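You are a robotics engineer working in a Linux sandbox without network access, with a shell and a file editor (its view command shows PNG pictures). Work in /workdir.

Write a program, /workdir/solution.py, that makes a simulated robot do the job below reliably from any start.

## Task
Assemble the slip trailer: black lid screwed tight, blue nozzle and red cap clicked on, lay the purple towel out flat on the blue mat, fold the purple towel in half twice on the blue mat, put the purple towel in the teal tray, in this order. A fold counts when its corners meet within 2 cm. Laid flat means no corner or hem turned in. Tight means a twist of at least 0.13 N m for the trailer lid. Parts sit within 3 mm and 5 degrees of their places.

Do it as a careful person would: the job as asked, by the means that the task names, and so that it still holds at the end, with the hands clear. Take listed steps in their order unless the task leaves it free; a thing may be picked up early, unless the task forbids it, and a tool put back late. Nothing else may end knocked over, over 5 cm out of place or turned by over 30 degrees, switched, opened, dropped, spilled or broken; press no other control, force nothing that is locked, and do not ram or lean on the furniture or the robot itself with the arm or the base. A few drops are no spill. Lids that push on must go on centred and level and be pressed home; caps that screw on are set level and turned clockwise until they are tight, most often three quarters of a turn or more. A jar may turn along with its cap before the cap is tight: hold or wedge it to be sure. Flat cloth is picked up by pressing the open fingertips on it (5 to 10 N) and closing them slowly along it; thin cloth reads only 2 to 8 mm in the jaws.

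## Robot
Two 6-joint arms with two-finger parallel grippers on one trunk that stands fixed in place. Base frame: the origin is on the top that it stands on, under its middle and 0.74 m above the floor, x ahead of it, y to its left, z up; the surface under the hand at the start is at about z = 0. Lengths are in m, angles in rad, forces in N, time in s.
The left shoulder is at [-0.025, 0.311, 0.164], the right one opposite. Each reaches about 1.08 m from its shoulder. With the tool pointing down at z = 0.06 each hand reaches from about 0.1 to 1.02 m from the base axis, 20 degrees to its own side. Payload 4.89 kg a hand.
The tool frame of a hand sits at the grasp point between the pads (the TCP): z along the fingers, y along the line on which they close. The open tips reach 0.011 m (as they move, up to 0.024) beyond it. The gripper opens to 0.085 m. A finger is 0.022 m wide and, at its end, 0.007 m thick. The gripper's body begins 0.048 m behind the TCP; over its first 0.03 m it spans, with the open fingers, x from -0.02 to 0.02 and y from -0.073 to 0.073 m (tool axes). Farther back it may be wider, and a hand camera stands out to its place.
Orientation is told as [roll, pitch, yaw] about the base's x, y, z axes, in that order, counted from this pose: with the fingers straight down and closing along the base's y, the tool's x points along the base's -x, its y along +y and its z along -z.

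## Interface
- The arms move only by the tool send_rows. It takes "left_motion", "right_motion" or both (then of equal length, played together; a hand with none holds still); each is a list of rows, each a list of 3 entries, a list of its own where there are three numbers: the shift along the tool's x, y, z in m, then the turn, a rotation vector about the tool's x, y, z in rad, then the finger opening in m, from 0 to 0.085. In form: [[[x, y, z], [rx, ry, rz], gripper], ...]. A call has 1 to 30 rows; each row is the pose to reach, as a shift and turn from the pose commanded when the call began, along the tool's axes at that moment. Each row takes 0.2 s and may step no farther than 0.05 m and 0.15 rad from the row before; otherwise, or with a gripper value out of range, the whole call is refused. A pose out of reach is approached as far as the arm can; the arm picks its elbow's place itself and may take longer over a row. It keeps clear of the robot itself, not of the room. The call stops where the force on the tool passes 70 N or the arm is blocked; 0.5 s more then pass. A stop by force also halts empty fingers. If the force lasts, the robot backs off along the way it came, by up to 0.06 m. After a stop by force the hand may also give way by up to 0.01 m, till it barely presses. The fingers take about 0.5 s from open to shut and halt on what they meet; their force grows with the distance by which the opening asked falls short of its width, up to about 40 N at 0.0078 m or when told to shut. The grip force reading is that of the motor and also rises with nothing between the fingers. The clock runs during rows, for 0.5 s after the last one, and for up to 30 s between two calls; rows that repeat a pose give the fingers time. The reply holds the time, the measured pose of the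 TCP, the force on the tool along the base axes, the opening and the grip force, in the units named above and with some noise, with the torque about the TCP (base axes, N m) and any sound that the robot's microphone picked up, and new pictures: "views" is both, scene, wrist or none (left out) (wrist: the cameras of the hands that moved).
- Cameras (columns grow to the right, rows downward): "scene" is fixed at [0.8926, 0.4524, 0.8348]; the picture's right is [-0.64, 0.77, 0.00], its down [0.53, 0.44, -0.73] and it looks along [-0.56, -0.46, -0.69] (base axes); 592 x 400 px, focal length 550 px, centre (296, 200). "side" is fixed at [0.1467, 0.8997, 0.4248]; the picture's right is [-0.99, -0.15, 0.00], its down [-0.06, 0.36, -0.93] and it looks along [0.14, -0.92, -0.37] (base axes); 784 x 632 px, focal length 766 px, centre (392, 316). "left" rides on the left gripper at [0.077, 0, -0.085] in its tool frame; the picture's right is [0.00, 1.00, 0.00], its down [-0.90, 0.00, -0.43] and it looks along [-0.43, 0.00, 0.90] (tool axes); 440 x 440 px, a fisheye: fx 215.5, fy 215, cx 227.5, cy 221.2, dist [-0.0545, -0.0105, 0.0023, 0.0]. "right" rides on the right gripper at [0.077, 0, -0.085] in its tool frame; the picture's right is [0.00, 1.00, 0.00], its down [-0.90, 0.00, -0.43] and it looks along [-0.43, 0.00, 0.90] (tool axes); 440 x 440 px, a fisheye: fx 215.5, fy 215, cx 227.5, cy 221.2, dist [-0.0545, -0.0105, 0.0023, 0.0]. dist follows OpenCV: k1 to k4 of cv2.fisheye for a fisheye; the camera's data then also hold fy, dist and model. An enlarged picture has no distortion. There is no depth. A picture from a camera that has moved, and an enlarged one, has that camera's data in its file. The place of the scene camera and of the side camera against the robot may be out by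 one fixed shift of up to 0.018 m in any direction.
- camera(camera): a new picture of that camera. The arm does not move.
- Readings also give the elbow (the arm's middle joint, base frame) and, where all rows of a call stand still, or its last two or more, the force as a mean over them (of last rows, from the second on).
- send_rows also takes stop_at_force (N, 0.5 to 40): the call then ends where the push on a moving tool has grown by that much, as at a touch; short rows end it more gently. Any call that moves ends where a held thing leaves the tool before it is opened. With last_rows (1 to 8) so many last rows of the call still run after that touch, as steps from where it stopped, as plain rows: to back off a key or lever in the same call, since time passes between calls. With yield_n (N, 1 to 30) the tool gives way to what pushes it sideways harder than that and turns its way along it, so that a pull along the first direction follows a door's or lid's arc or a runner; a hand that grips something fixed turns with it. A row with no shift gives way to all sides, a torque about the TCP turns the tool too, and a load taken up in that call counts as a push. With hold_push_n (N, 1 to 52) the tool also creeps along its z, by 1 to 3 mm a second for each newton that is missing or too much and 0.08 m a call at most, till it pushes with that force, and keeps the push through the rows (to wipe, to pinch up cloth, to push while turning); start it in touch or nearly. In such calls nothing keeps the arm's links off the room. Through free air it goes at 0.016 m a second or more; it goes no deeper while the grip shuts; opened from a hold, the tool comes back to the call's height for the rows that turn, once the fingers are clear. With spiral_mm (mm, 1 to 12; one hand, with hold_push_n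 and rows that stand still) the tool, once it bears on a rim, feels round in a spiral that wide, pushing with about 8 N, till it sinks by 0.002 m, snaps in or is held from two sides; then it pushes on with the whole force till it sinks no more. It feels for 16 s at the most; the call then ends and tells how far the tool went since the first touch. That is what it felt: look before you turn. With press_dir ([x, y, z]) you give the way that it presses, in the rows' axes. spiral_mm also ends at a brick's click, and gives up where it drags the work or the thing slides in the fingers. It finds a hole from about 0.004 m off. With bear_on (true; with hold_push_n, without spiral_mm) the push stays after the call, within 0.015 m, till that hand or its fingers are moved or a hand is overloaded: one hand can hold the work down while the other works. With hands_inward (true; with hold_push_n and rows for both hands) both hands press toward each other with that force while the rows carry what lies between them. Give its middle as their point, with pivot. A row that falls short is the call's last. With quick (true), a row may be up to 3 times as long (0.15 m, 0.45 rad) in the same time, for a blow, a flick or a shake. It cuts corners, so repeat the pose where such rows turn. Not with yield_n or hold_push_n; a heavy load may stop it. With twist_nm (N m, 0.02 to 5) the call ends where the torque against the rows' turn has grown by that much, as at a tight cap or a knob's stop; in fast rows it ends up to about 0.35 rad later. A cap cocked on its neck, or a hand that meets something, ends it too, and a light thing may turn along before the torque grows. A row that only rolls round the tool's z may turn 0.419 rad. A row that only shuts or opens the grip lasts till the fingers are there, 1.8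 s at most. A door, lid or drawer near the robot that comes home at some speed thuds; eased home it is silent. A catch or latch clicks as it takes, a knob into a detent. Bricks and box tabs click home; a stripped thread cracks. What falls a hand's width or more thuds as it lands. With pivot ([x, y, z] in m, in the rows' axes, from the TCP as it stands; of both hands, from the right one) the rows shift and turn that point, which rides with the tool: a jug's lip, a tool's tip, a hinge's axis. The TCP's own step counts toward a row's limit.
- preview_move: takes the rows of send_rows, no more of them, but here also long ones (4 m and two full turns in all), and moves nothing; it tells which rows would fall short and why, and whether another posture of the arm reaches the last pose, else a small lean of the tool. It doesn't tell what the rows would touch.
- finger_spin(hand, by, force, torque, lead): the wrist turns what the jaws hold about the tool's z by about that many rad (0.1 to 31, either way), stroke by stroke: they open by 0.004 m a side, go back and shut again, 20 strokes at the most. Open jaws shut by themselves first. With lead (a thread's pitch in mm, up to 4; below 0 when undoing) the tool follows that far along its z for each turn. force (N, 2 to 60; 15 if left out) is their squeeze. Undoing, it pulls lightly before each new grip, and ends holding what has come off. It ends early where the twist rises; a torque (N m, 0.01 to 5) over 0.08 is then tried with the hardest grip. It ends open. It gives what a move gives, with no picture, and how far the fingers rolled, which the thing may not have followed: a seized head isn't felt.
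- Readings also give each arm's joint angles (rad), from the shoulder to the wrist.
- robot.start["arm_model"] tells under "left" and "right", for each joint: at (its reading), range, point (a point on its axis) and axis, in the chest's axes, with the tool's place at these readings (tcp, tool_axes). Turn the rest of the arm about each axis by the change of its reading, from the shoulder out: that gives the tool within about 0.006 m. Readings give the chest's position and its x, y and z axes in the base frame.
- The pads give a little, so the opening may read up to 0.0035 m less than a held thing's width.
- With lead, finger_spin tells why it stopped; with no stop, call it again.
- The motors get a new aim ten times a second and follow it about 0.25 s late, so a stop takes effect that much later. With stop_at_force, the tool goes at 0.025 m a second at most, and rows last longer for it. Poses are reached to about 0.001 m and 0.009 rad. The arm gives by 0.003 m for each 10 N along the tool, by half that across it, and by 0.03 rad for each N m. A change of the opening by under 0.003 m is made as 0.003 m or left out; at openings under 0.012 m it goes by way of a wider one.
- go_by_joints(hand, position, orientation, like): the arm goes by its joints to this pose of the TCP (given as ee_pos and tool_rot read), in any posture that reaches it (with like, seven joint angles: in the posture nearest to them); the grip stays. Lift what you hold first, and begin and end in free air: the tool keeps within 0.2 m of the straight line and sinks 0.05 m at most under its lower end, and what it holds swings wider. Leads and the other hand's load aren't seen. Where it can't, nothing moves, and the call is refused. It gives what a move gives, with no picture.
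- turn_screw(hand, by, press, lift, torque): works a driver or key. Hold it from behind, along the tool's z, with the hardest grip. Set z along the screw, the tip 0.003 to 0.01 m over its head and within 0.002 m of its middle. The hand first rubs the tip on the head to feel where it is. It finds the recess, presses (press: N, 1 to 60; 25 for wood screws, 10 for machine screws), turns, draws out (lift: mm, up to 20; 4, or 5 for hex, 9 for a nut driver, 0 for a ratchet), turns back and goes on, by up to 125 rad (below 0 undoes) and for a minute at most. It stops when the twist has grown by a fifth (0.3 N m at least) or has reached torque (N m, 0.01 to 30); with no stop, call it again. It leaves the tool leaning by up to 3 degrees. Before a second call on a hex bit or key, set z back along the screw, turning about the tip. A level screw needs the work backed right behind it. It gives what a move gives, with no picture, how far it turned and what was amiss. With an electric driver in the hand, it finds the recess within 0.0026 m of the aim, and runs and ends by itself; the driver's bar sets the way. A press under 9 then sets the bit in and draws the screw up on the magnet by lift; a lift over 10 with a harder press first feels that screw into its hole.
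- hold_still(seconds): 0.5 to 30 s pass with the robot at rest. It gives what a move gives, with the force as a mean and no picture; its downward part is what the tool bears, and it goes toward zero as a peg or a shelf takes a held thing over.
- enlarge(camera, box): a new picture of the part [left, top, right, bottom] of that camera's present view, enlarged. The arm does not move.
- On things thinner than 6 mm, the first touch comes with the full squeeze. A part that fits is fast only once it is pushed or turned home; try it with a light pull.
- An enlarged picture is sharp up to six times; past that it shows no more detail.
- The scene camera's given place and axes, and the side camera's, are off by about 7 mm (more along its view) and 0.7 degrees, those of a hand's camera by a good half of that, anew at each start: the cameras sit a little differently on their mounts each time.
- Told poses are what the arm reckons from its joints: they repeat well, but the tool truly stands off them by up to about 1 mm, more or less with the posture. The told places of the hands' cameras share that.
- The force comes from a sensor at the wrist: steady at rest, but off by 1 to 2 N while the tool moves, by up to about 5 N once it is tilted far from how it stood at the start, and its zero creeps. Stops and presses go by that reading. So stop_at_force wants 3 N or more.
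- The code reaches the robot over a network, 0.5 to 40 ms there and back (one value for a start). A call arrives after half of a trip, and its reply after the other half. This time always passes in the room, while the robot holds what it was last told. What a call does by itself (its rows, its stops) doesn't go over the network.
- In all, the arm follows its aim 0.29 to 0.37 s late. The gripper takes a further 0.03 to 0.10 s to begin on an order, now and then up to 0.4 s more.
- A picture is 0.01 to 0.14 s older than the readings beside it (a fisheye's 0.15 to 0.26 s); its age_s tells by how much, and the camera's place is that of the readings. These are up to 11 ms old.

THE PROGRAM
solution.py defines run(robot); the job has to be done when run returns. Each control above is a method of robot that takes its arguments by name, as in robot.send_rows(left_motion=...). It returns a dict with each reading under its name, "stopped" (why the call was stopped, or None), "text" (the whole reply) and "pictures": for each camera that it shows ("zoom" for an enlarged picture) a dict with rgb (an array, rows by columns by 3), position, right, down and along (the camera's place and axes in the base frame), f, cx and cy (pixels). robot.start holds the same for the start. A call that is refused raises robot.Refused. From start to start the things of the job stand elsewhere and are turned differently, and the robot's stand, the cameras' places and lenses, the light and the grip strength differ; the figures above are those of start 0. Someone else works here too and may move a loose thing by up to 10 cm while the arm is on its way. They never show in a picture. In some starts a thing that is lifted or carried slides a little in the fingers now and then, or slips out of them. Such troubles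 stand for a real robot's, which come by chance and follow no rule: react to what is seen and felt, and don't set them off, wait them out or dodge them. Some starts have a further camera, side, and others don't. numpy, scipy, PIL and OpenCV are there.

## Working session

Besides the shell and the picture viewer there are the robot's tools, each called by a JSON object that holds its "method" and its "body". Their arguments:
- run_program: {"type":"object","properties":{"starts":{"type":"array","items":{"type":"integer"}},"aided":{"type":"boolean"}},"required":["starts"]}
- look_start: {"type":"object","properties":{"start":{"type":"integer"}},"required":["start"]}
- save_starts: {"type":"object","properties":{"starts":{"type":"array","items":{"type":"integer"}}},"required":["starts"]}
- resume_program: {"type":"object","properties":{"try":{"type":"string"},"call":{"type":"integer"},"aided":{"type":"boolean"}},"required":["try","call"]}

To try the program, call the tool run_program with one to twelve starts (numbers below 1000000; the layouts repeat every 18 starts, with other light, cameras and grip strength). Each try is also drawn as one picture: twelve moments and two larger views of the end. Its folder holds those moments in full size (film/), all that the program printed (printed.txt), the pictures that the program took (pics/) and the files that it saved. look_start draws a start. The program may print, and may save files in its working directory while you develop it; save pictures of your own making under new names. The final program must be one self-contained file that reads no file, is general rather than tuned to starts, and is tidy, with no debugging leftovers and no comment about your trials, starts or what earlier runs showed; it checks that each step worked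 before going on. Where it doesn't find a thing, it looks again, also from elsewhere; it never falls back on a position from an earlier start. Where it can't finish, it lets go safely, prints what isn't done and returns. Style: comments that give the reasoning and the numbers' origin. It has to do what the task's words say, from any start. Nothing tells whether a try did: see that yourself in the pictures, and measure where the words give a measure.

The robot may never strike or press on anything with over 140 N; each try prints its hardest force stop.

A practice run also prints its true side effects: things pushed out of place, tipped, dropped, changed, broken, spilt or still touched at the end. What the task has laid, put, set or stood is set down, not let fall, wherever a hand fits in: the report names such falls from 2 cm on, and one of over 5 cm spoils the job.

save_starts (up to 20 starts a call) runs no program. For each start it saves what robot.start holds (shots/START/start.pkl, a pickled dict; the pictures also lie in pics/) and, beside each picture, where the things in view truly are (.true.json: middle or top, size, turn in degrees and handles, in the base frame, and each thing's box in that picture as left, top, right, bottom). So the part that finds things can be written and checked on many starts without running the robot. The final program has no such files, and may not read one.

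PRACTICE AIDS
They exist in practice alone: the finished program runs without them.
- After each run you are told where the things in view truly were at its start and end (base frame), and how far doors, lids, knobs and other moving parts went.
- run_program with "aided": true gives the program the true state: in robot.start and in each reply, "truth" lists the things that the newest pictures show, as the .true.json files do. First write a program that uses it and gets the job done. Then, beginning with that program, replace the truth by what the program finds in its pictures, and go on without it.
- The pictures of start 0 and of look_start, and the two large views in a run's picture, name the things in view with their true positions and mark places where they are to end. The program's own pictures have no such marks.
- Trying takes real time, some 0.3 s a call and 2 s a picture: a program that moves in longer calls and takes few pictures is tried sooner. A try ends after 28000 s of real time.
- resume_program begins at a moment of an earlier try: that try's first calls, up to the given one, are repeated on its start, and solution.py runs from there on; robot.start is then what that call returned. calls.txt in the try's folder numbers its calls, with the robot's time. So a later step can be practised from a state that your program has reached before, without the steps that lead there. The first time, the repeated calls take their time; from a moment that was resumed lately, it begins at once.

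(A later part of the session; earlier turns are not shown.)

```bash
cd /workdir && cat fin/i_towel.py
```

```text
# ---------------------------------------------------------------------------------------------
# Laying the towel out, folding it, and putting it in the tray
# ---------------------------------------------------------------------------------------------

# In the second fold the outer layer goes round the inner one, which costs it some 27 mm of length:
# more than the 20 mm allowed. So the first fold sets the upper layer about 11 mm along the crease,
# by jaws turned a little off the middle line, and the lower and the upper corners share the loss.
FOLD_TWIST = 0.12
FOLD_INSET = 0.014  # half a finger's width and 3 mm: the pads are just within the hem
FOLD_ASIDE = {LEFT: 0.003, RIGHT: 0.0055}  # the towel is out of square; its crease lies this far left
FLAP = 0.0445  # of cloth, gathered in jaws opened to 56 mm; let go, it unrolls ahead of the tips
SCOOP_ROLL = 0.4  # the outer finger then reaches under all four layers
MAX_STAGGER = 0.022  # the 20 mm allowed, and what a picture of it may be off by

# The near and the left side of the folded towel. The bends take and add a few millimetres.
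FOLDED_ONCE = (TOWEL_LENGTH / 2 - 0.003, TOWEL_WIDTH)
ON_MAT = (TOWEL_LENGTH / 2 - 0.003, TOWEL_WIDTH / 2 + 0.002)
IN_TRAY = (TOWEL_WIDTH / 2 + 0.006, TOWEL_LENGTH / 2)


class Towel(Cloth):
    def put_away(self):
        self.put_in_tray(self.fold_second(self.fold_first(self.lay_out())))

    # -- laying it out --

    def find(self):
        """The towel's outline: on the mat, or else wherever a search turns it up."""
        with contextlib.suppress(Trouble):
            return self.look(LEFT, self.table.mat.centre, 0.4)
        self.park(LEFT)
        for view in self.table.search_views():
            with contextlib.suppress(Trouble):
                return self.outline(view)
        raise Trouble("the towel is nowhere to be seen")

    def fetch(self, point):
        """Bring the towel back to the mat: as it came if it is still folded, else by its middle."""
        table = self.table
        self.park(LEFT)
        heap = self.look(RIGHT, point, 0.3, layers=4)
        if heap.is_oblong(*IN_TRAY):
            length = self.lift_folded(np.roll(heap.corners, -1, axis=0))
            self.carry_folded(self.origin + vec(0.03, -0.1, 0), math.pi / 2)
            self.lay_folded(length, math.pi / 2)
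            return self.park(RIGHT)
        obstacles, options = table.obstacles(), []
        for share, rim, yaw in itertools.product((0, 0.35, 0.7), thinned(heap.points, 12), YAWS[::3]):
            pinch = ridge_at(heap.centre + share * (rim - heap.centre), yaw)
            room = table.room(pinch.pose(0.012), pinch.gap, obstacles)
            if room > 0:
                options.append((share + 0.05 * table.joint_travel(pinch.pose(0)) - 10 * min(room, 0.03), pinch))
        if not options:
            raise DeadEnd("the towel lies where the hand cannot get at it")
        self.pinch({RIGHT: best_first(options)[0]}, top=0.05)
        self.to_height([RIGHT], 0.53)
        self.swing(RIGHT, Pose(self.origin + vec(-0.03, -0.15, 0.53), down()))
        self.to_height([RIGHT], 0.37)
        self.lay([RIGHT], vec(0.03, 0.25, 0), 0.03, seconds=4, brush=0.5)
        self.release([RIGHT])
        self.park(RIGHT)

    def first_tip(self):
        """The tip to begin with: at the far left, where the left hand gets at it best. Of a folded
        towel it is the top layer's corner, and jaws opened to 28 mm gather that layer alone."""
        heap = self.find()
        if self.table.mat.outside(heap.centre) > -0.05:
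            self.fetch(heap.centre)
            heap = self.find()
        if abs(heap.sides - 2 * ON_MAT).max() < 0.03:
            _, near, far, _ = self.look(LEFT, heap.centre, 0.26, layers=4).corners
            ahead = unit(far - near)
            corner, back = self.stagger(LEFT, far, ahead, 4 * LAYER)
            return corner - back * ahead, unit(ahead + left_of(ahead)), 0.028
        offsets = heap.points - heap.centre
        folded = heap.area > 0.85 * np.prod(Rectangle.around(heap.points)[3:])
        return *heap.tip(norm(offsets) + 0.3 * offsets @ toward(0.5)), 0.028 if folded else 0.04

    def take_tip(self, hand, tip, pointing, gap=0.04):
        """Pinch the cloth a finger's width short of a tip. If that is curled or narrow and the
        fingers come up with less than a doubled layer (4 mm), they try again farther in."""
        depths, top = ((0.02, 0.028, 0.04), 0.04) if hand == LEFT else ((0.022, 0.035, 0.05), 0.015)
        for depth in depths:
            spot = tip - depth * pointing
            yaw = reachable_yaw(hand, spot, heading(pointing))
            with contextlib.suppress(Trouble):
                self.pinch({hand: ridge_at(spot, yaw, gap)}, top)
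                say('TRIED', hand, depth, gap, self.arms.gap(hand))
                if self.arms.gap(hand) > 0.003:
                    return
            self.release([hand])
            self.hover(hand, tip - 0.03 * pointing, 0.3, yaw)
            outline = self.outline(self.eyes.wide(hand), LAYER)
            tip, pointing = outline.tip(outline.points @ pointing - 0.5 * norm(outline.points - tip))
            say('RETIP', tip, pointing)
        raise Trouble(f"the {hand} hand gets no hold of the towel")

    def trail(self):
        """Let the towel hang from the left hand and draw it out over the mat. Return the tip that
        then trails behind, and where it points."""
        arms, origin = self.arms, self.origin
        high = origin + vec(-0.06, 0.03, 0.52)
        self.swing(LEFT, upright_at(LEFT, high, arm_joints(LEFT, arms.pose(LEFT))[5]))
        self.swing(LEFT, Pose(origin + vec(0, -0.15, 0.52), down(math.pi / 2)))
        self.to_height([LEFT], 0.47)
        start = arms.pose(LEFT)
        self.sweep({LEFT: lambda s: Pose(start.p + vec(0, 0.39 * s, -0.36 * s**1.2), start.R)}, 4)
        arms.travel(RIGHT, Pose(origin + vec(0, -0.16, 0.25), down(-math.pi / 2)), 0.04)
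        return self.outline(self.eyes.wide(RIGHT)).farthest_from(arms.pose(LEFT).p)

    def lay_diagonal(self):
        """Lay the towel down, folded along the diagonal between the hands, and free the right hand."""
        arms, origin = self.arms, self.origin
        self.carry({LEFT: Pose(origin + vec(0.17, 0.22, 0.3), down(math.pi / 2)),
                    RIGHT: Pose(origin + vec(0.17, -0.215, 0.3), down(-math.pi / 2))})
        self.to_height(HANDS, 0.235)
        self.to_height(HANDS, 0.035, -0.24 * X, seconds=3)
        self.release([RIGHT])
        arms.travel(RIGHT, Pose(origin + vec(0.05, -0.08, 0.25), down(-0.5)), 0.04)
        return self.eyes.wide(RIGHT)

    def take_peak(self, outline):
        """The right hand takes the corner that shares a long side with the left hand's."""
        held = flat(self.arms.pose(LEFT).p) + 0.02 * Y
        expected = held + TOWEL_LENGTH / DIAGONAL * vec(TOWEL_WIDTH, -TOWEL_LENGTH, 0)
        near = norm(outline.points - expected) < 0.08
        if not near.any():
            raise Trouble("the towel shows no third corner")
        peak, _ = outline.tip(np.where(near, outline.points @ toward(-0.2), -1))
        hem = unit(peak - held)
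        say('PEAK', peak, expected, norm(peak - held))
        # A ridge along the hem springs flat again when it is let go.
        spot = peak - 0.014 * hem - 0.006 * left_of(hem)
        self.pinch({RIGHT: Pinch(spot, left_of(hem), heading(hem), layers=1)})

    def take_long_side(self):
        """Get the two corners of a long side into the hands.

        Whatever point the towel hangs by, its lowest point is a corner. If that lies a whole
        diagonal away, less the cloth in the jaws and what the drape takes, the hand has a corner
        too. If not, it starts anew with the one found. Laid down by its diagonal, the towel shows
        its two other corners as peaks. It only falls open if it is lifted by the upper one; where
        that is the left one, the hand starts anew with it, which turns the two about."""
        tip = self.first_tip()
        for _ in range(6):
            say('TIP', tip)
            self.take_tip(LEFT, *tip)
            tip = self.trail()
            say('TRAIL', tip, norm(tip[0] - tips_of(self.arms.pose(LEFT))))
            if norm(tip[0] - tips_of(self.arms.pose(LEFT))) > DIAGONAL - 0.075:
                self.take_tip(RIGHT, *tip)
                view = self.lay_diagonal()
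                outline = self.outline(view, LAYER)
                say('HEM', upper_hem(view, outline)[1] - outline.centre[1])
                if upper_hem(view, outline)[1] > outline.centre[1] - 0.02:
                    return self.take_peak(outline)
                tip = outline.tip(outline.points @ toward(0.35))
            else:
                self.to_height([LEFT], 0.04, 0.03 * Y)
            self.release([LEFT])
            self.park(RIGHT)
        raise Trouble("no corner of the towel was found")

    def lay_out(self):
        self.table.heap = []  # no longer a thing to keep clear of
        self.park(RIGHT)
        self.take_long_side()
        middle = vec(self.table.mat.x - 0.125, self.origin[1] + 0.01, 0.34)
        self.carry({LEFT: Pose(middle + 0.176 * Y + 0.012 * X, down(math.pi / 4)),
                    RIGHT: Pose(middle - 0.176 * Y, down(-math.pi / 2))})
        self.to_height(HANDS, 0.29)
        self.lay(HANDS, 0.3 * X, 0.022, brush=0.45)
        self.release(HANDS)
        return self.check_flat()

    def spread(self, hand, point, pointing):
        """A hard pinch can leave a corner rolled up like a cone. Fingers that open on it undo that."""
        arms, across = self.arms, left_of(pointing)
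        above = Pinch(point + 0.012 * across, across, heading(pointing), 0.024).pose(0.03)
        arms.travel(hand, above, 0.024)
        arms.settle(hand, above, 0.001)
        arms.touch(hand, 0.04)
        arms.send({hand: [(arms.pose(hand), gap) for gap in (0.024, 0.024, *np.arange(0.03, 0.061, 0.006), 0.06)]},
                  hold_push_n=8)
        arms.shift([hand], 0.1 * UP, seconds=1.2)

    def check_flat(self):
        for depth in (0.022, 0.04, 0.03, 0.055, None):
            self.park(RIGHT)
            outline = self.look(LEFT, vec(self.table.mat.x + 0.06, self.origin[1], 0), 0.38)
            angles, tips = [], []
            for corner in outline.corners:
                view, near = self.corner_view(LEFT, corner, LAYER / 2)
                outward = unit(corner - outline.centre)
                tip, first, second = near.hems(near.points @ outward, 0.02)
                angles.append(math.degrees(math.acos(first @ second)))
                tips.append((flat(view.on_level(view.project(tip + LAYER / 2 * UP), 0.025)), -unit(first + second)))
            say('ANGLES', np.round(angles), outline.blunt)
            worst = int(np.argmin(angles))
            if angles[worst] > (72 if depth == 0.022 else 62) or depth is None:
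                break
            hand = LEFT if worst in (1, 2) else RIGHT
            self.park(LEFT if hand == RIGHT else RIGHT)
            tip, pointing = tips[worst]
            self.spread(hand, tip - depth * pointing, pointing)
        if min(angles) <= 62 or max(angles) > 115 or outline.area < 0.098:
            raise Trouble("the towel does not lie flat")
        return outline

    # -- folding --

    def fold_first(self, outline):
        """Lift the towel by both ends of its short middle line, so that it folds itself as it
        hangs, and lay it down again toward the right."""
        near, far = (outline.corners[k:k + 2].mean(axis=0) for k in (0, 2))
        along, mat = unit(far - near), self.table.mat
        spots = {LEFT: near + FOLD_INSET * along, RIGHT: far - FOLD_INSET * along}
        self.pinch({hand: ridge_at(spots[hand] + FOLD_ASIDE[hand] * Y, heading(along) + FOLD_TWIST, 0.048)
                    for hand in HANDS})
        HOOK('pinched')
        self.to_height(HANDS, 0.235)
        HOOK('hung')
        # Where both arms reach it at ease, and where it is on the mat after either fold.
        place = vec(mat.x - 0.033, np.clip(mat.y - 0.06, -0.03, 0.11), 0)
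        half = norm(spots[RIGHT] - spots[LEFT]) / 2 * X
        self.carry({RIGHT: Pose(place + vec(0, 0.16, 0.225) + half, down()),
                    LEFT: Pose(place + vec(0, 0.16, 0.225) - half, down())})
        self.lay(HANDS, -0.26 * Y, 0.011, roll=1.0)
        self.release(HANDS)
        self.park(RIGHT)
        return self.check_first_fold(self.look(LEFT, place + 0.03 * Y, 0.33, layers=2))

    def fold_second(self, outline):
        """Take both layers at the near end with both hands and turn them over onto the far end."""
        arms, (crease, corner, far, _) = self.arms, outline.corners
        ahead, hem = unit(far - corner), unit(crease - corner)
        self.hover(LEFT, corner + 0.04 * ahead, 0.26, -math.pi / 2)
        corner = self.corner_view(LEFT, corner, LAYER)[1].extent(corner, -ahead, left_of(ahead))
        far = self.corner_view(LEFT, far, LAYER)[1].extent(far, ahead, left_of(ahead))
        say('REACH', corner, far)
        ahead = unit(far - corner)
        across = -left_of(ahead)
        spots = {LEFT: corner + 0.025 * across, RIGHT: outline.corners[1] + 0.172 * hem}
        self.pinch({hand: Pinch(spots[hand] - 0.004 * ahead, -ahead, heading(side * across), 0.056, 0.12, 2)
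                    for hand, side in ((LEFT, 1), (RIGHT, -1))}, top=0.026)

        def turning(hand, start, s):
            foot = flat(tips_of(start))
            span = TOWEL_WIDTH - FLAP - (foot + spots[hand] - 2 * corner) @ ahead
            place = (foot + (ahead * span - 0.003 * across) * (1 - math.cos(math.pi * s)) / 2
                     + UP * (0.006 + 0.032 * s + 0.42 * span * math.sin(math.pi * s)))
            return with_tips_at(place, leaning(ahead, 1.02 * s) @ start.R)

        HOOK('gripped')
        say('FLIP', [(tips_of(arms.pose(hand)) - corner) @ ahead for hand in HANDS], ahead)
        self.sweep({hand: functools.partial(turning, hand, arms.pose(hand)) for hand in HANDS}, 6)
        HOOK('flipped')
        arms.send({hand: [(raised(arms.pose(hand), 0.006), 0.03)] * 2 for hand in HANDS})
        arms.shift(HANDS, 0.07 * ahead + 0.03 * UP, seconds=2)
        arms.shift(HANDS, 0.1 * UP)
        self.check_free(HANDS)
        self.park(RIGHT)
        return self.check_second_fold(self.look(LEFT, far + 0.06 * across - 0.04 * ahead, 0.26, layers=4))

    # -- into the tray --

    def find_tray(self):
        self.park(RIGHT)
        if not self.table.note_tray(self.eyes.wide(RIGHT)):
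            if not any(map(self.table.note_tray, self.table.search_views())):
                raise Trouble("the tray is nowhere to be seen")

    def lift_folded(self, corners):
        """Hang the folded towel by the side where its four hems lie, so that the layers cannot slide
        on each other. Return how far it hangs down."""
        arms, (_, near, far, crease) = self.arms, corners
        outward = left_of(unit(far - near))
        spot = far - V.get('cpos', 74) * 1e-3 * unit(far - near)
        scoop = Pinch(spot + 0.007 * outward, outward, heading(outward) - math.pi / 2, 0.072, SCOOP_ROLL, 4)
        self.pinch({RIGHT: scoop}, top=0.034)
        start = arms.pose(RIGHT)
        length = norm(far - crease) - (spot - tips_of(start)) @ outward
        self.sweep({RIGHT: lambda s: Pose(start.p - outward * (length - 0.03) * s
                                          + UP * (length + 0.02) * math.sin(s * math.pi / 2), start.R)}, 3)
        say('LIFTED', arms.gap(RIGHT), arms.reply['right_finger_force'])
        self.to_height([RIGHT], length + self.table.trailer_top + 0.06 + TIPS)
        return length

    def carry_folded(self, place, yaw):
        """Take the hanging towel, level, to where its lower end will land on `place`."""
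        start = self.arms.pose(RIGHT)
        goal = with_tips_at(place + tips_of(start)[2] * UP, leaning(toward(yaw), SCOOP_ROLL) @ down(yaw - math.pi / 2))
        self.swing(RIGHT, goal)

    def lay_folded(self, length, yaw):
        arms, axis = self.arms, toward(yaw)
        self.to_height([RIGHT], length + 0.04 + TIPS)
        self.lay([RIGHT], (length + 0.008) * axis, 0.04, seconds=4.4, brush=0.4)
        # The finger that lies on the towel stays where it is.
        pose, opening = arms.pose(RIGHT), leaning(axis, SCOOP_ROLL) @ axis
        arms.send({RIGHT: [(Pose(pose.p + opening * (gap - 0.02) / 2, pose.R), gap) for gap in (0.035, 0.05, 0.065, 0.08, 0.08)]})
        arms.shift([RIGHT], 0.12 * UP + 0.03 * axis)
        self.check_free([RIGHT])

    def put_in_tray(self, outline):
        table = self.table
        self.park(LEFT)
        self.find_tray()
        length = self.lift_folded(outline.corners)
        for last in (False, True):  # the tray may have been moved meanwhile
            axis = toward(table.tray.yaw)
            self.carry_folded(table.tray.corner(-1, 0) + 0.021 * axis - 0.01 * left_of(axis), table.tray.yaw)
            if not last:
                table.note_tray(self.eyes.wide(RIGHT))
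        self.lay_folded(length, table.tray.yaw)
        self.check_tray(self.look(RIGHT, table.tray.centre + 0.06 * axis, 0.3, layers=4))
        self.park(RIGHT)

    # -- the checks --

    def check_first_fold(self, outline):
        if not outline.is_oblong(*FOLDED_ONCE):
            raise Trouble("the corners of the first fold do not meet")
        return outline

    def check_second_fold(self, outline):
        _, near, far, _ = outline.corners
        if (not outline.is_oblong(*ON_MAT)
                or self.stagger(LEFT, far, unit(far - near), 4 * LAYER)[1] > MAX_STAGGER):
            raise Trouble("the corners of the second fold do not meet")
        return outline

    def check_tray(self, outline):
        _, _, left, right = outline.corners
        say('TRAYCHK', self.table.tray, self.table.tray.outside(outline.points).max(), outline.centre - self.table.tray.centre)
        if self.table.tray.outside(outline.points).max() > 0.004:
            raise Trouble("the towel does not lie within the tray")
        if (not outline.is_oblong(*IN_TRAY)
                or self.stagger(RIGHT, right, unit(right - left), 4 * LAYER + TRAY_FLOOR)[1] > MAX_STAGGER):
            raise Trouble("the towel has not kept its folds in the tray")
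```

```bash
cd /workdir && cat fin/y_survey.py; cat exp/post_tail.py; cat exp/full.py; cat b.sh; cat mkfinal.py
```

```text
def survey(table):
    """Find the mat, calibrate both cameras on its edges, and note what stands where."""
    arms, eyes = table.arms, table.eyes
    arms.travel(RIGHT, PARKED[RIGHT], OPEN)
    views = [table.find_mat(LEFT)]
    for along, across, height, yaw in ((0.4, -0.4, 0.25, 1.5), (0.1, 0.3, 0.15, 1.5), (0.5, -0.3, 0.17, -1.5)):
        arms.travel(LEFT, Pose(table.mat.corner(along, across) + height * UP, down(yaw)), height=0.15)
        views.append(eyes.wide(LEFT))
    table.calibrate(LEFT, views)
    overview = View(views[0].picture, eyes.mount[LEFT])
    table.note_heap(overview)
    arms.travel(LEFT, PARKED[LEFT])

    # The right hand does the fine work, so it also sees one corner from close by, from three sides.
    corner = table.mat.corner(1, -1)
    ahead = heading(corner - SHOULDER)
    views = []
    for yaw in (ahead + 2.0, ahead, ahead - 2.0):
        arms.travel(RIGHT, Pose(corner + 0.06 * toward(yaw) + 0.15 * UP, down(yaw)), height=0.15)
        views += [eyes.wide(RIGHT), eyes.close(RIGHT, corner, 0.08, wait=False)]
    high = list(itertools.islice(table.search_views(), 1))
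    table.calibrate(RIGHT, views + high)
    for view in (overview, View(high[0].picture, eyes.mount[RIGHT])):
        table.note_tray(view)
        for shape in (BOTTLE, LID, NOZZLE, CAP):
            for place in table.sightings(view, shape)[:1]:
                table.parts[shape] = shape.standing(*place[:2])


def persist(step, recover, tries):
    """Do a step. After a mishap, get the hands clear and begin it anew; pass the last one on."""
    for tries_left in reversed(range(tries)):
        try:
            return step()
        except DeadEnd:
            raise
        except Exception as mishap:  # a refused call or a senseless picture counts as one too
            print(f"Mishap: {mishap}.")
            say('TROUBLE', mishap, '' if isinstance(mishap, Trouble) else traceback.format_exc()[-600:])
            with contextlib.suppress(Trouble):
                recover()
            if not tries_left:
                raise


def run(robot):
    arms = Arms(robot)
    table = Table(arms, Eyes(arms))
    assembly, towel = Assembly(table), Towel(table)

    steps = [("find the things", lambda: survey(table), arms.wait, 3),
             ("screw the lid on", lambda: assembly.add(LID), assembly.free_hand, 6),
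             ("click the nozzle on", lambda: assembly.add(NOZZLE), assembly.free_hand, 6),
             ("click the cap on", lambda: assembly.add(CAP), assembly.free_hand, 6),
             ("make room for the towel", assembly.make_room, assembly.free_hand, 3),
             ("lay the towel out, fold it twice and put it in the tray", towel.put_away, towel.let_go, 8)]
    for done, (_, *step) in enumerate(steps):
        try:
            persist(*step)
        except Exception as reason:
            print(f"Not done ({reason}):", "; ".join(name for name, *_ in steps[done:]))
            return
    print("Done.")

# paired post-operations
def _meas(W,tag,ahead,ax,pic=True,extra=None):
    r=W.arms.robot
    if pic: r.camera(camera='scene')
    t=r.truth['purple towel']; C=np.array(t['own_corners'])[[3,2,1,0]]
    P=1e3*np.column_stack([C@ahead,C@ax,C[:,2]])
    with open('post.txt','a') as out: print(json.dumps(dict(tag=tag,P=P.round(1).tolist(),top=t['top_z'],V=dict(V),extra=extra)),file=out,flush=True)
    return C

def _post(W,o):
    a=W.arms; r=a.robot; tray=W.table.tray; yaw=tray.yaw; ax=toward(yaw); ahead=-left_of(ax)
    C=_meas(W,'laid',ahead,ax,False); t=r.truth['teal tray']
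    true=0.1086-max((C-vec(*t['centre']))@-left_of(toward(math.radians(t['yaw']))))
    corner=o.extent(o.corners[3],ahead,ax); gap=0.1086-(corner-tray.centre)@ahead
    spot=corner-V.get('inset',0.055)*ax-V['back']*ahead
    for k,run in enumerate((gap+0.005,0.004,0.004)):
        pose=ridge_at(spot,yaw-math.pi/2,0.07).pose(0.05)
        a.travel(RIGHT,pose,0.07,height=0.07); a.settle(RIGHT,pose,0.001); a.touch(RIGHT,0.045,3); p=a.pose(RIGHT)
        n=max(2,round(run/0.005))
        a.send({RIGHT:[(p,0.07)]*2+[(Pose(p.p+run*s*ahead,p.R),0.07) for s in (*np.linspace(0,1,n+1)[1:],1)]},hold_push_n=V.get('push',5))
        spot=spot+run*ahead
        a.shift([RIGHT],0.05*UP,seconds=1)
        _meas(W,'free%d'%round(1e3*(gap-true)+5+4*k),ahead,ax)
        if k==1: W.stagger(RIGHT,corner+gap*ahead,ahead,4*LAYER+TRAY_FLOOR)
Towel.check_tray=_post
# the final run() under observation; plan: {"vary":{...},"towel":1 (skip the assembly)}
V={}
import random
_run=run
def ol(o): return dict(c=o.corners[:,:2].round(4).tolist(),sides=o.sides.round(4).tolist(),blunt=o.blunt.round(4).tolist(),area=round(o.area,4))
def run(robot):
    r=Spy(robot); plan=claim(); rng=random.Random(os.getpid()*7919+time.time()); out=open('res.txt','w'); R={}; G=globals(); cyc=[0]
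    def note(W,tag,o):
        if 'purple towel' in r.truth:
            C,t=rel(r,tag); R[tag]=dict(C=C.tolist(),open=t['lies_open'],top=t['top_z'],n=r.n,t=W.arms.reply['time'],o=ol(o))
        else: R[tag+'_o']=ol(o)
    def wrap(cls,name,f):
        old=getattr(cls,name); setattr(cls,name,lambda s,*a,**k:f(old,s,*a,**k))
    def checked(tag):
        def f(old,W,o):
            note(W,tag,o)
            if tag=='tray': R['yaw']=W.table.tray.yaw-math.pi/2
            if plan.get('fail')==tag and cyc[0]<=plan.get('nfail',1): raise Trouble('forced '+tag)
            res=old(W,o); r.tag=dict(f1='f2',f2='tray',tray='end')[tag]; return res
        return f
    wrap(Towel,'check_first_fold',checked('f1')); wrap(Towel,'check_second_fold',checked('f2')); wrap(Towel,'check_tray',checked('tray'))
    def flat_(old,W): o=old(W); note(W,'flat',o); r.tag='f1'; return o
    wrap(Towel,'lay_out',flat_)
    def tk(old,W,hand,tip,*a):
        old(W,hand,tip,*a); say('TOOK',hand,W.arms.gap(hand))
    wrap(Towel,'take_tip',tk)
    def stag(old,W,*a): s=old(W,*a); R['st_'+r.tag]=round(1e3*s[1],1); return s
    wrap(Towel,'stagger',stag)
    def away(old,W):
        R.clear(); V.clear(); V.update({k:rng.choice(v) for k,v in plan.get('vary',{}).items()}); V.update(plan.get('set',{})); G.update({k:v for k,v in V.items() if k.isupper()}); R.update(cycle=cyc[0],V={k:V[k] for k in plan.get('vary',{})},n0=r.n,t0=W.arms.reply['time']); say('CYCLE',cyc[0],V); cyc[0]+=1; r.tag='flat'
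        try:
            old(W)
            if cyc[0]<plan.get('n',1): raise Trouble('again')
        except Exception as t: R['err']='%s@%d %s'%(r.tag,r.n,t); raise
        finally: print(json.dumps(R),file=out,flush=True)
    wrap(Towel,'put_away',away)
    def add(old,A,shape):
        r.tag=shape.name
        if plan.get('towel'): A.table.trailer_top=0.124; return
        old(A,shape); say('ADDED',shape.name,r.n,A.arms.reply['time'])
    wrap(Assembly,'add',add)
    if plan.get('towel'): Assembly.make_room=lambda s:None
    def hook(tag):
        if plan.get('fail')==tag and cyc[0]<=plan.get('nfail',1): raise Trouble('forced '+tag)
    G['HOOK']=hook
    sv=survey
    def surv(T): sv(T); say('SURVEY',T.mat,T.tray,{s.name:p.centre for s,p in T.parts.items()},T.eyes.mount)
    G['survey']=surv
    if plan.get('tries'):
        ps=persist; G['persist']=lambda a,b,n:ps(a,b,min(n,plan['tries']) if n==8 else n)
    _run(r)
#!/bin/bash
# b.sh EXPFILE ['JSON variants']: library + dev harness + experiment -> solution.py
cd /workdir; cat fin/[a-y]_*.py fin/dev.py $1 > solution.py; cat fin/[a-y]_*.py fin/dev.py > lib.py; rm -rf exp/claimed; mkdir exp/claimed; echo "${2:-[0]}" > exp/queue.json; python3 -m py_compile solution.py; date
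# builds the self-contained program from fin/ (strips the development calls)
import glob,re,ast,sys
src=''.join(open(f).read() for f in sorted(glob.glob('/workdir/fin/[a-y]_*.py')))
src=re.sub(r'(?m)^\s*(say|HOOK)\(.*\)\n','',src) if 0 else ''.join(l for l in src.splitlines(True) if not re.match(r'\s*(say|HOOK)\(',l))
src=re.sub(r"V\.get\('\w+', (-?[\d.]+)\) \* 1e-3",lambda m:'%g'%(float(m[1])/1000),src)
src=re.sub(r"V\.get\('\w+', (-?[\d.]+)\)",r'\1',src)
ast.parse(src); open(sys.argv[1] if len(sys.argv)>1 else '/workdir/solution.py','w').write(src.rstrip('\n')+'\n')
print(len(src.splitlines()),'lines',[w for w in('say(','V.get','HOOK','INJECT','traceback') if w in src])
```

```bash
cd /workdir && cat fin/a_geometry.py fin/b_arms.py fin/c_views.py
```

```text
import contextlib
import functools
import itertools
import math
import re
from collections import namedtuple

import cv2
import numpy as np
from scipy.optimize import least_squares
from scipy.spatial.transform import Rotation


class Trouble(Exception):
    """A step cannot be finished; the text says why."""


class OutOfReach(Trouble):
    """No way was found to a pose, and nothing has moved."""


class DeadEnd(Exception):
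    """Any further move would do harm."""


# ---------------------------------------------------------------------------------------------
# Geometry
# ---------------------------------------------------------------------------------------------

X, Y, UP = np.eye(3)
FINGERS_DOWN = np.diag([-1.0, 1.0, -1.0])  # the tool's axes at roll = pitch = yaw = 0
Pose = namedtuple("Pose", "p R")  # place of the TCP; the tool's axes as columns


def vec(*numbers):
    return np.array(numbers, float)


def norm(v):
    return np.linalg.norm(v, axis=-1)


def unit(v):
    return v / norm(v)[..., None]


def flat(v):
    return v * vec(1, 1, 0)


def left_of(v):
    return np.cross(UP, v)


def heading(v):
    return math.atan2(v[1], v[0])


def toward(angle):
    return vec(math.cos(angle), math.sin(angle), 0)


def turn(rotation_vector):
    return Rotation.from_rotvec(rotation_vector).as_matrix()


def turn_between(first, second):
    """The rotation vector, in the first frame's axes, that leads to the second frame."""
    return Rotation.from_matrix(first.T @ second).as_rotvec()


def down(yaw=0.0):
    """Fingers straight down. The hand's camera then stands on the side opposite to `yaw`."""
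    return turn(yaw * UP) @ FINGERS_DOWN


def leaning(direction, angle):
    """The rotation that leans the wrist toward `direction`, about the fingertips."""
    return turn(left_of(direction) * angle)


def smooth(s):
    s = min(1.0, max(0.0, s))
    return s * s * (3 - 2 * s)


class Rectangle(namedtuple("Rectangle", "x y yaw length width")):
    """A level rectangle whose length runs along `yaw`."""

    @property
    def centre(self):
        return vec(self.x, self.y, 0)

    def corner(self, along, across):
        axis = toward(self.yaw)
        return self.centre + (along * self.length * axis + across * self.width * left_of(axis)) / 2

    def outside(self, points):
        """Distance of the points from the outline, below zero inside."""
        axis = toward(self.yaw)
        offset = points - self.centre
        over = np.stack([abs(offset @ axis) - self.length / 2,
                         abs(offset @ left_of(axis)) - self.width / 2], -1)
        return norm(np.maximum(over, 0)) + np.minimum(over.max(-1), 0)

    @classmethod
    def around(cls, points):
        (x, y), (a, b), degrees = cv2.minAreaRect(points[:, :2].astype(np.float32))
        yaw = math.radians(degrees) + (0 if a >= b else math.pi / 2)
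        return cls(x, y, (yaw + math.pi / 2) % math.pi - math.pi / 2, max(a, b), min(a, b))


# ---------------------------------------------------------------------------------------------
# The arms
# ---------------------------------------------------------------------------------------------

LEFT, RIGHT = HANDS = ("left", "right")
OPEN = 0.085
ROW_TIME, ROW_SHIFT, ROW_TURN, CALL_ROWS = 0.2, 0.049, 0.148, 30  # just inside send_rows' limits
TRAVEL_HEIGHT = 0.2  # of the TCP: the fingertips clear the assembled trailer by 0.04 m

# Link lengths, read off robot.start["arm_model"]. The left arm is the right one's mirror image.
SHOULDER = vec(0.06, -0.42, 0.164)
UPPER_ARM, FOREARM, WRIST_SIDE, WRIST_LINK, HAND_LENGTH = 0.425, 0.392, 0.134, 0.1, 0.2423
MIRROR = {RIGHT: vec(1, 1, 1), LEFT: vec(1, -1, 1)}
ROLL_RANGE = 3.0  # the last joint ends at 3.05 rad either way


def fingertip(gap):
    """How far the tips reach beyond the TCP: the fingers swing on links 0.0575 m long."""
    return math.sqrt(0.0575**2 - (gap / 2 - 0.0055) ** 2) - 0.033


def arm_joints(hand, pose):
    """The six joint angles for a pose, elbow up, or None if it is out of reach."""
    x, z = pose.R[:, 0] * MIRROR[hand], pose.R[:, 2] * MIRROR[hand]
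    wrist = pose.p * MIRROR[hand] - HAND_LENGTH * z - SHOULDER
    radius = norm(flat(wrist))
    if radius <= WRIST_SIDE:
        return None
    base = heading(wrist) - math.asin(WRIST_SIDE / radius)
    ahead, side = toward(base), left_of(toward(base))
    link = unit(np.cross(z, side))
    end = wrist - WRIST_LINK * link
    out, up = end @ ahead, end[2]
    bend = (out**2 + up**2 - UPPER_ARM**2 - FOREARM**2) / (2 * UPPER_ARM * FOREARM)
    if abs(bend) > 1:
        return None
    elbow = math.acos(bend)
    lift = math.atan2(out, up) - math.atan2(FOREARM * math.sin(elbow), UPPER_ARM + FOREARM * bend)
    return vec(base, lift, elbow, math.atan2(link[2], link @ ahead), math.acos(z @ side),
               math.atan2(-x @ np.cross(z, link), -x @ link))


def arm_shape(hand, joints):
    """The tool's pose for these joint angles, and the middles of the three wrist joints."""
    base, lift, elbow, pitch, swing, roll = joints
    ahead, side = toward(base), left_of(toward(base))
    end = SHOULDER + sum(length * (math.sin(angle) * ahead + math.cos(angle) * UP)
                         for length, angle in ((UPPER_ARM, lift), (FOREARM, lift + elbow)))
    link = math.cos(pitch) * ahead + math.sin(pitch) * UP
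    z = math.sin(swing) * np.cross(side, link) + math.cos(swing) * side
    x = -math.cos(roll) * link - math.sin(roll) * np.cross(z, link)
    wrists = end + np.cumsum([0 * side, WRIST_SIDE * side, WRIST_LINK * link], axis=0)
    x, z, wrists = x * MIRROR[hand], z * MIRROR[hand], wrists * MIRROR[hand]
    return Pose(wrists[2] + HAND_LENGTH * z, np.column_stack([x, np.cross(z, x), z])), wrists


def upright_at(hand, point, roll):
    """The pose at this point with the fingers down and the last joint at `roll`."""
    joints = arm_joints(hand, Pose(point, down()))
    return Pose(point, down(0.0 if joints is None else MIRROR[hand][1] * (joints[5] - roll)))


def reachable_yaw(hand, point, yaw):
    """This yaw for a hand that points down, or the nearest that the last joint allows."""
    joints = arm_joints(hand, Pose(point, down(yaw)))
    return yaw if joints is None else yaw + MIRROR[hand][1] * (joints[5] - np.clip(joints[5], -2.9, 2.9))


def between(first, second):
    """The straight way from one pose to another, as a function of s from 0 to 1."""
    spin = turn_between(first.R, second.R)
    return lambda s: Pose(first.p + s * (second.p - first.p), first.R @ turn(s * spin))


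def round_the_base(hand, first, second):
    """A way that keeps its distance from the arm's base and the wrist joints within range."""
    joints = [arm_joints(hand, pose) for pose in (first, second)]
    if joints[0] is None or joints[1] is None:
        return between(first, second)
    base = flat(SHOULDER * MIRROR[hand])
    polar = [vec(heading(p - base), norm(flat(p - base)), p[2]) for p in (first.p, second.p)]

    def way(s):
        angle, radius, height = polar[0] + s * (polar[1] - polar[0])
        pose, _ = arm_shape(hand, joints[0] + s * (joints[1] - joints[0]))
        return Pose(base + radius * toward(angle) + height * UP, pose.R)

    return way


def raised(pose, by):
    return Pose(pose.p + by * UP, pose.R)


def backed(pose, by):
    return Pose(pose.p - by * pose.R[:, 2], pose.R)


def at_least(pose, height):
    return raised(pose, max(0.0, height - pose.p[2]))


class Arms:
    """Moves in the base frame, turned into rows; holds the newest readings."""

    def __init__(self, robot):
        self.robot = robot
        self.reply = robot.start
        self.snaps = 0  # how many the microphone has picked up
        self.opening = {hand: 0.0 if self.reply[hand + "_finger_force"] > 10
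                        else min(OPEN, self.gap(hand)) for hand in HANDS}

    def pose(self, hand):
        axes = Rotation.from_euler("xyz", self.reply[hand + "_tool_rot"]).as_matrix()
        return Pose(vec(*self.reply[hand + "_ee_pos"]), axes @ FINGERS_DOWN)

    def gap(self, hand):
        return self.reply[hand + "_finger_gap"]

    def load(self, hand):
        """The force with which the hand presses down."""
        return self.reply[hand + "_contact_force"][2]

    def note(self, reply):
        self.reply = reply
        self.snaps += bool(re.search("heard:.*(snap|click)", reply["text"]))
        return reply["stopped"]

    def wait(self, seconds=0.5):
        self.note(self.robot.hold_still(seconds=seconds))

    def rows(self, hand, track):
        now = self.pose(hand)
        turns = np.array([turn_between(now.R, pose.R) for pose, _ in track])
        for before, spin in zip(turns, turns[1:]):
            if norm(spin - before) > math.pi:  # past half a turn: keep going the same way round
                spin *= 1 - 2 * math.pi / norm(spin)
        # The wrist sticks up to 0.009 rad off its aim. Correcting that only shifts the tool.
        turns *= norm(turns).max() > 0.013
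        return [[(now.R.T @ (pose.p - now.p)).tolist(), spin.tolist(), float(gap)]
                for (pose, gap), spin in zip(track, turns)]

    def send(self, tracks, **options):
        """One call. `tracks` holds a (pose, opening) for each row of each hand."""
        motions = {hand + "_motion": self.rows(hand, track) for hand, track in tracks.items()}
        self.opening.update({hand: track[-1][1] for hand, track in tracks.items()})
        return self.note(self.robot.send_rows(**motions, **options))

    def roll(self, hand, angle, step=0.4, **options):
        """Turn about the tool's own axis: clockwise, seen from above, with the fingers down."""
        count = math.ceil(abs(angle) / step)
        rows = [[[0, 0, 0], [0, 0, angle * (k + 1) / count], float(self.opening[hand])]
                for k in range(count)]
        return self.note(self.robot.send_rows(**{hand + "_motion": rows}, **options))

    def follow(self, ways, gap=None, seconds=0.0, eased=True):
        """Play the hands' ways together through free air, in as few rows as the limits allow."""
        count = max(1, round(seconds / ROW_TIME))
        while True:
            times = np.linspace(0, 1, count + 1)
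            times = (1 - np.cos(math.pi * times)) / 2 if eased else times
            poses = {hand: [way(s) for s in times] for hand, way in ways.items()}
            worst = max(max(norm(b.p - a.p) / ROW_SHIFT, norm(turn_between(a.R, b.R)) / ROW_TURN)
                        for track in poses.values() for a, b in zip(track, track[1:]))
            if worst <= 0.97:
                break
            count = max(count + 1, math.ceil(count * worst))
        for rows in np.array_split(np.arange(1, count + 1), math.ceil(count / CALL_ROWS)):
            tracks = {hand: [(poses[hand][k], self.opening[hand] if gap is None else gap)
                             for k in rows] for hand in ways}
            stopped = self.send(tracks)
            # A pose out of reach stops nothing, so the place reached is checked as well.
            short = max(norm(self.pose(hand).p - tracks[hand][-1][0].p) for hand in ways)
            if stopped or short > 0.02:
                raise Trouble(f"a move ended early ({stopped or 'out of reach'})")

    def move(self, goals, gap=None, seconds=0.0):
        self.follow({hand: between(self.pose(hand), goal) for hand, goal in goals.items()},
                    gap, seconds)

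    def shift(self, hands, offset, gap=None, seconds=0.0):
        self.move({hand: Pose(self.pose(hand).p + offset, self.pose(hand).R) for hand in hands},
                  gap, seconds)

    def settle(self, hand, goal, tolerance=0.0005):
        """Long moves end a millimetre or two off; short ones take that out."""
        for _ in range(3):
            if norm(self.pose(hand).p - goal.p) < tolerance:
                return
            self.move({hand: goal}, seconds=0.4)

    def travel(self, hand, goal, gap=None, height=TRAVEL_HEIGHT):
        """Straight up to `height`, round to above the goal, and straight down to it."""
        start = self.pose(hand)
        if start.p[2] < height - 0.005:
            self.move({hand: at_least(start, height)})
        self.follow({hand: round_the_base(hand, self.pose(hand), at_least(goal, height))}, gap)
        if goal.p[2] < height:
            self.move({hand: goal})

    def grip(self, hands, *gaps):
        """Take the fingers through these openings, a row each, where the hands stand."""
        self.send({hand: [(self.pose(hand), gap) for gap in gaps] for hand in hands})

    def touch(self, hand, depth, force=3.0, step=0.004):
        """Sink by `depth` at the most; tell whether the hand met something on the way."""
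        start = self.pose(hand)
        count = min(CALL_ROWS, math.ceil(depth / step))
        track = [(raised(start, -depth * (k + 1) / count), self.opening[hand])
                 for k in range(count)]
        return bool(self.send({hand: track}, stop_at_force=force))

    def reaches(self, hand, goal, height=TRAVEL_HEIGHT, deeper=0.0):
        """Whether the robot finds travel()'s way, and a bit deeper, clear of its own body."""
        way = round_the_base(hand, at_least(self.pose(hand), height), at_least(goal, height))
        poses = [*map(way, np.linspace(0, 1, 9)), raised(goal, -deeper)]
        track = [(pose, self.opening[hand]) for pose in poses]
        try:
            reply = self.robot.preview_move(**{hand + "_motion": self.rows(hand, track)})
        except self.robot.Refused:
            return False
        return "fall short" not in reply["text"]


# ---------------------------------------------------------------------------------------------
# Pictures
# ---------------------------------------------------------------------------------------------

CAMERA_PLACE = vec(0.077, 0, -0.085)  # in the tool frame, as told
CAMERA_AXES = np.array([[0, 1, 0], [-0.903, 0, -0.43], [-0.43, 0, 0.903]]).T


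class View:
    """A picture and the camera that took it. `mount` is how far the camera truly sits off its
    told place: a shift and a rotation vector along its own axes."""

    def __init__(self, picture, mount=np.zeros(6)):
        self.picture = picture
        self.rgb = picture["rgb"]
        axes = np.array([picture["right"], picture["down"], picture["along"]], float).T
        self.position = picture["position"] + axes @ mount[:3]
        self.axes = axes @ turn(mount[3:])
        self.focal = vec(picture["f"], picture.get("fy", picture["f"]))
        self.middle = vec(picture["cx"], picture["cy"]) - 0.5  # told from the first pixel's edge
        self.bend = picture["dist"] if picture.get("model") == "fisheye" else None

    def colours(self):
        """Red over green and blue over green, as logarithms, and the brightness. The two ratios
        hardly change with light and shadow; the 10 keeps the grain of dark pixels out of them."""
        soft = cv2.GaussianBlur(self.rgb.astype(np.float32), (0, 0), 0.8)
        red, green, blue = np.moveaxis(np.log(soft + 10), 2, 0)
        return red - green, blue - green, soft.max(axis=2)

    def ground(self):
        """For each pixel, the place on the table that lies behind it."""
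        rows, columns = np.indices(self.rgb.shape[:2])
        return self.on_level(np.stack([columns, rows], -1))

    def looks_down_on(self, point):
        """Whether it is seen from within 50 degrees of above. Beyond, the table's sheen looks white."""
        return unit(self.position - point)[2] > math.cos(math.radians(50))

    def project(self, points):
        local = (points - self.position) @ self.axes
        if self.bend is None:
            return self.middle + self.focal * local[..., :2] / np.maximum(local[..., 2:], 1e-6)
        radius = norm(local[..., :2]) + 1e-12
        angle = np.arctan2(radius, local[..., 2])
        bent = angle * (1 + sum(k * angle ** (2 * n + 2) for n, k in enumerate(self.bend)))
        return self.middle + self.focal * local[..., :2] * (bent / radius)[..., None]

    def on_level(self, pixels, height=0.0):
        """Where the rays through these pixels meet a level plane."""
        plane = (np.asarray(pixels, float) - self.middle) / self.focal
        if self.bend is not None:
            plane = cv2.fisheye.undistortPoints(
                plane.reshape(-1, 1, 2), np.eye(3), np.asarray(self.bend, float)).reshape(plane.shape)
        rays = np.concatenate([plane, np.ones_like(plane[..., :1])], -1) @ self.axes.T
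        reach = (height - self.position[2]) / np.minimum(rays[..., 2:], -1e-3)
        return self.position + reach * rays


def grown(mask, pixels):
    return cv2.dilate(mask.astype(np.uint8), np.ones((2 * pixels + 1,) * 2, np.uint8)) > 0


def cleaned(mask, pixels=1):
    """The mask without what is thinner than 2 * pixels + 1."""
    return grown(~grown(~mask, pixels), pixels)


def crossings(score, near):
    """The places within the mask `near` where `score` passes zero, to a fraction of a pixel."""
    found = []
    for image, mask, order in ((score, near, [1, 0]), (score.T, near.T, [0, 1])):
        rows, columns = np.nonzero((image[:-1] * image[1:] < 0) & mask[:-1] & mask[1:])
        before, after = image[rows, columns], image[rows + 1, columns]
        found.append(np.column_stack([rows + before / (before - after), columns])[:, order])
    return np.concatenate(found)


def sample(image, pixels):
    """The image's values at these places."""
    columns, rows = np.moveaxis(np.round(pixels).astype(int), -1, 0)
    return image[rows.clip(0, image.shape[0] - 1), columns.clip(0, image.shape[1] - 1)]


def thinned(points, count):
    return points[:: max(1, len(points) // count)]


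def patches(mask, smallest=12):
    """The outer contours of the mask's patches, the largest first."""
    contours, _ = cv2.findContours(mask.astype(np.uint8), cv2.RETR_EXTERNAL, cv2.CHAIN_APPROX_NONE)
    contours = [c[:, 0] for c in contours if cv2.contourArea(c) >= smallest]
    return sorted(contours, key=cv2.contourArea, reverse=True)


# The two colour ratios of the things, as the hand cameras show them (red, blue):
#   table (0.1, -0.35)   mat (-0.35, 0.27)   towel (0.35, 0.5)   tray (-1.2, 0)
#   nozzle (-0.9, 0.55)   cap (1.4, -0.35)   bottle (0, -0.12)
# The limits below lie about halfway between a thing and what may be next to it.

def is_table(view):
    red, blue, light = view.colours
    return (blue < -0.2) & (abs(red - 0.1) < 0.2) & (light > 50)


def is_mat(view):
    red, blue, light = view.colours
    return (red < -0.12) & (blue > 0.12) & (blue > -0.35 * red) & (light > 50)


def is_tray(view):
    red, blue, light = view.colours
    return (red < -0.35) & (abs(blue) < -0.25 * red) & (blue < 0.2) & (light > 30)


def is_towel(view):
    red, blue, light = view.colours
    return (red > 0.03) & (blue > 0.18) & (blue > 0.75 * red) & (light > 30)


def mat_rim(view):
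    """Pixels where the mat borders on the bare table."""
    red, blue, _ = view.colours
    mat, table = cleaned(is_mat(view), 2), cleaned(is_table(view), 2)
    if not mat.any() or not table.any():
        return np.zeros((0, 2))
    tint = blue - red
    halfway = (np.median(tint[mat]) + np.median(tint[table])) / 2
    return thinned(crossings(tint - halfway, grown(mat, 3) & grown(table, 3)), 300)


def forgiving(misses, scale):
    """Misses for a least-squares fit in which those far above `scale` count for little."""
    return np.sign(misses) * scale * np.sqrt(np.log1p((misses / scale) ** 2))


def calibrate(views, mat):
    """The mount of a hand camera, and the mat, that best explain the mat's edges in all views.

    The camera sits some 4 mm and 0.4 degrees off its told place, more than the lid's thread
    forgives. That error turns with the hand and the mat does not, which tells the two apart."""
    rims = [mat_rim(view) for view in views]
    start = np.concatenate([np.zeros(6), mat, [0]])
    # How far off each may be: the mount, the mat, and the pixels by which blur moves an edge.
    spread = vec(0.004, 0.004, 0.006, 0.007, 0.007, 0.007, 0.02, 0.02, 0.05, 0.02, 0.02, 0.5)

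    def misses(values):
        parts = []
        for view, rim in zip(views, rims):
            view = View(view.picture, values[:6])
            points = view.on_level(rim)
            pixel = norm(points - view.position) ** 2 / view.position[2] / view.focal[0]
            parts.append(Rectangle(*values[6:11]).outside(points) / pixel + values[11])
        return np.concatenate(parts)

    values = start
    for scale in (8.0, 2.0, 0.6):
        values = least_squares(lambda v: np.append(forgiving(misses(v), scale), (v - start) / spread),
                               values, x_scale=spread).x
    return values[:6], Rectangle(*values[6:11]), np.median(abs(misses(values)))


class Eyes:
    """The two hand cameras. The fixed ones are too far away, and the arms hide much from them."""

    def __init__(self, arms):
        self.arms = arms
        self.mount = {hand: np.zeros(6) for hand in HANDS}

    def wide(self, hand):
        self.arms.wait()  # a picture is up to 0.26 s older than the pose that comes with it
        return View(self.arms.robot.camera(camera=hand)["pictures"][hand], self.mount[hand])

    def close(self, hand, point, radius, wait=True):
        """An enlarged picture of what lies within `radius` of `point`."""
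        if wait:
            self.arms.wait()
        pose = self.arms.pose(hand)
        right, below, along = (pose.R @ CAMERA_AXES).T
        lens = dict(self.arms.robot.start["pictures"][hand])
        lens.update(position=pose.p + pose.R @ CAMERA_PLACE, right=right, down=below, along=along)
        view = View(lens, self.mount[hand])
        size = view.rgb.shape[0]
        half = np.clip(view.focal[0] * math.atan(radius / norm(point - view.position)), 25, 110)
        u, v = np.clip(view.project(point), half, size - half)
        box = [int(round(edge)) for edge in (u - half, v - half, u + half, v + half)]
        reply = self.arms.robot.enlarge(camera=hand, box=box)
        return View(reply["pictures"]["zoom"], self.mount[hand])
```

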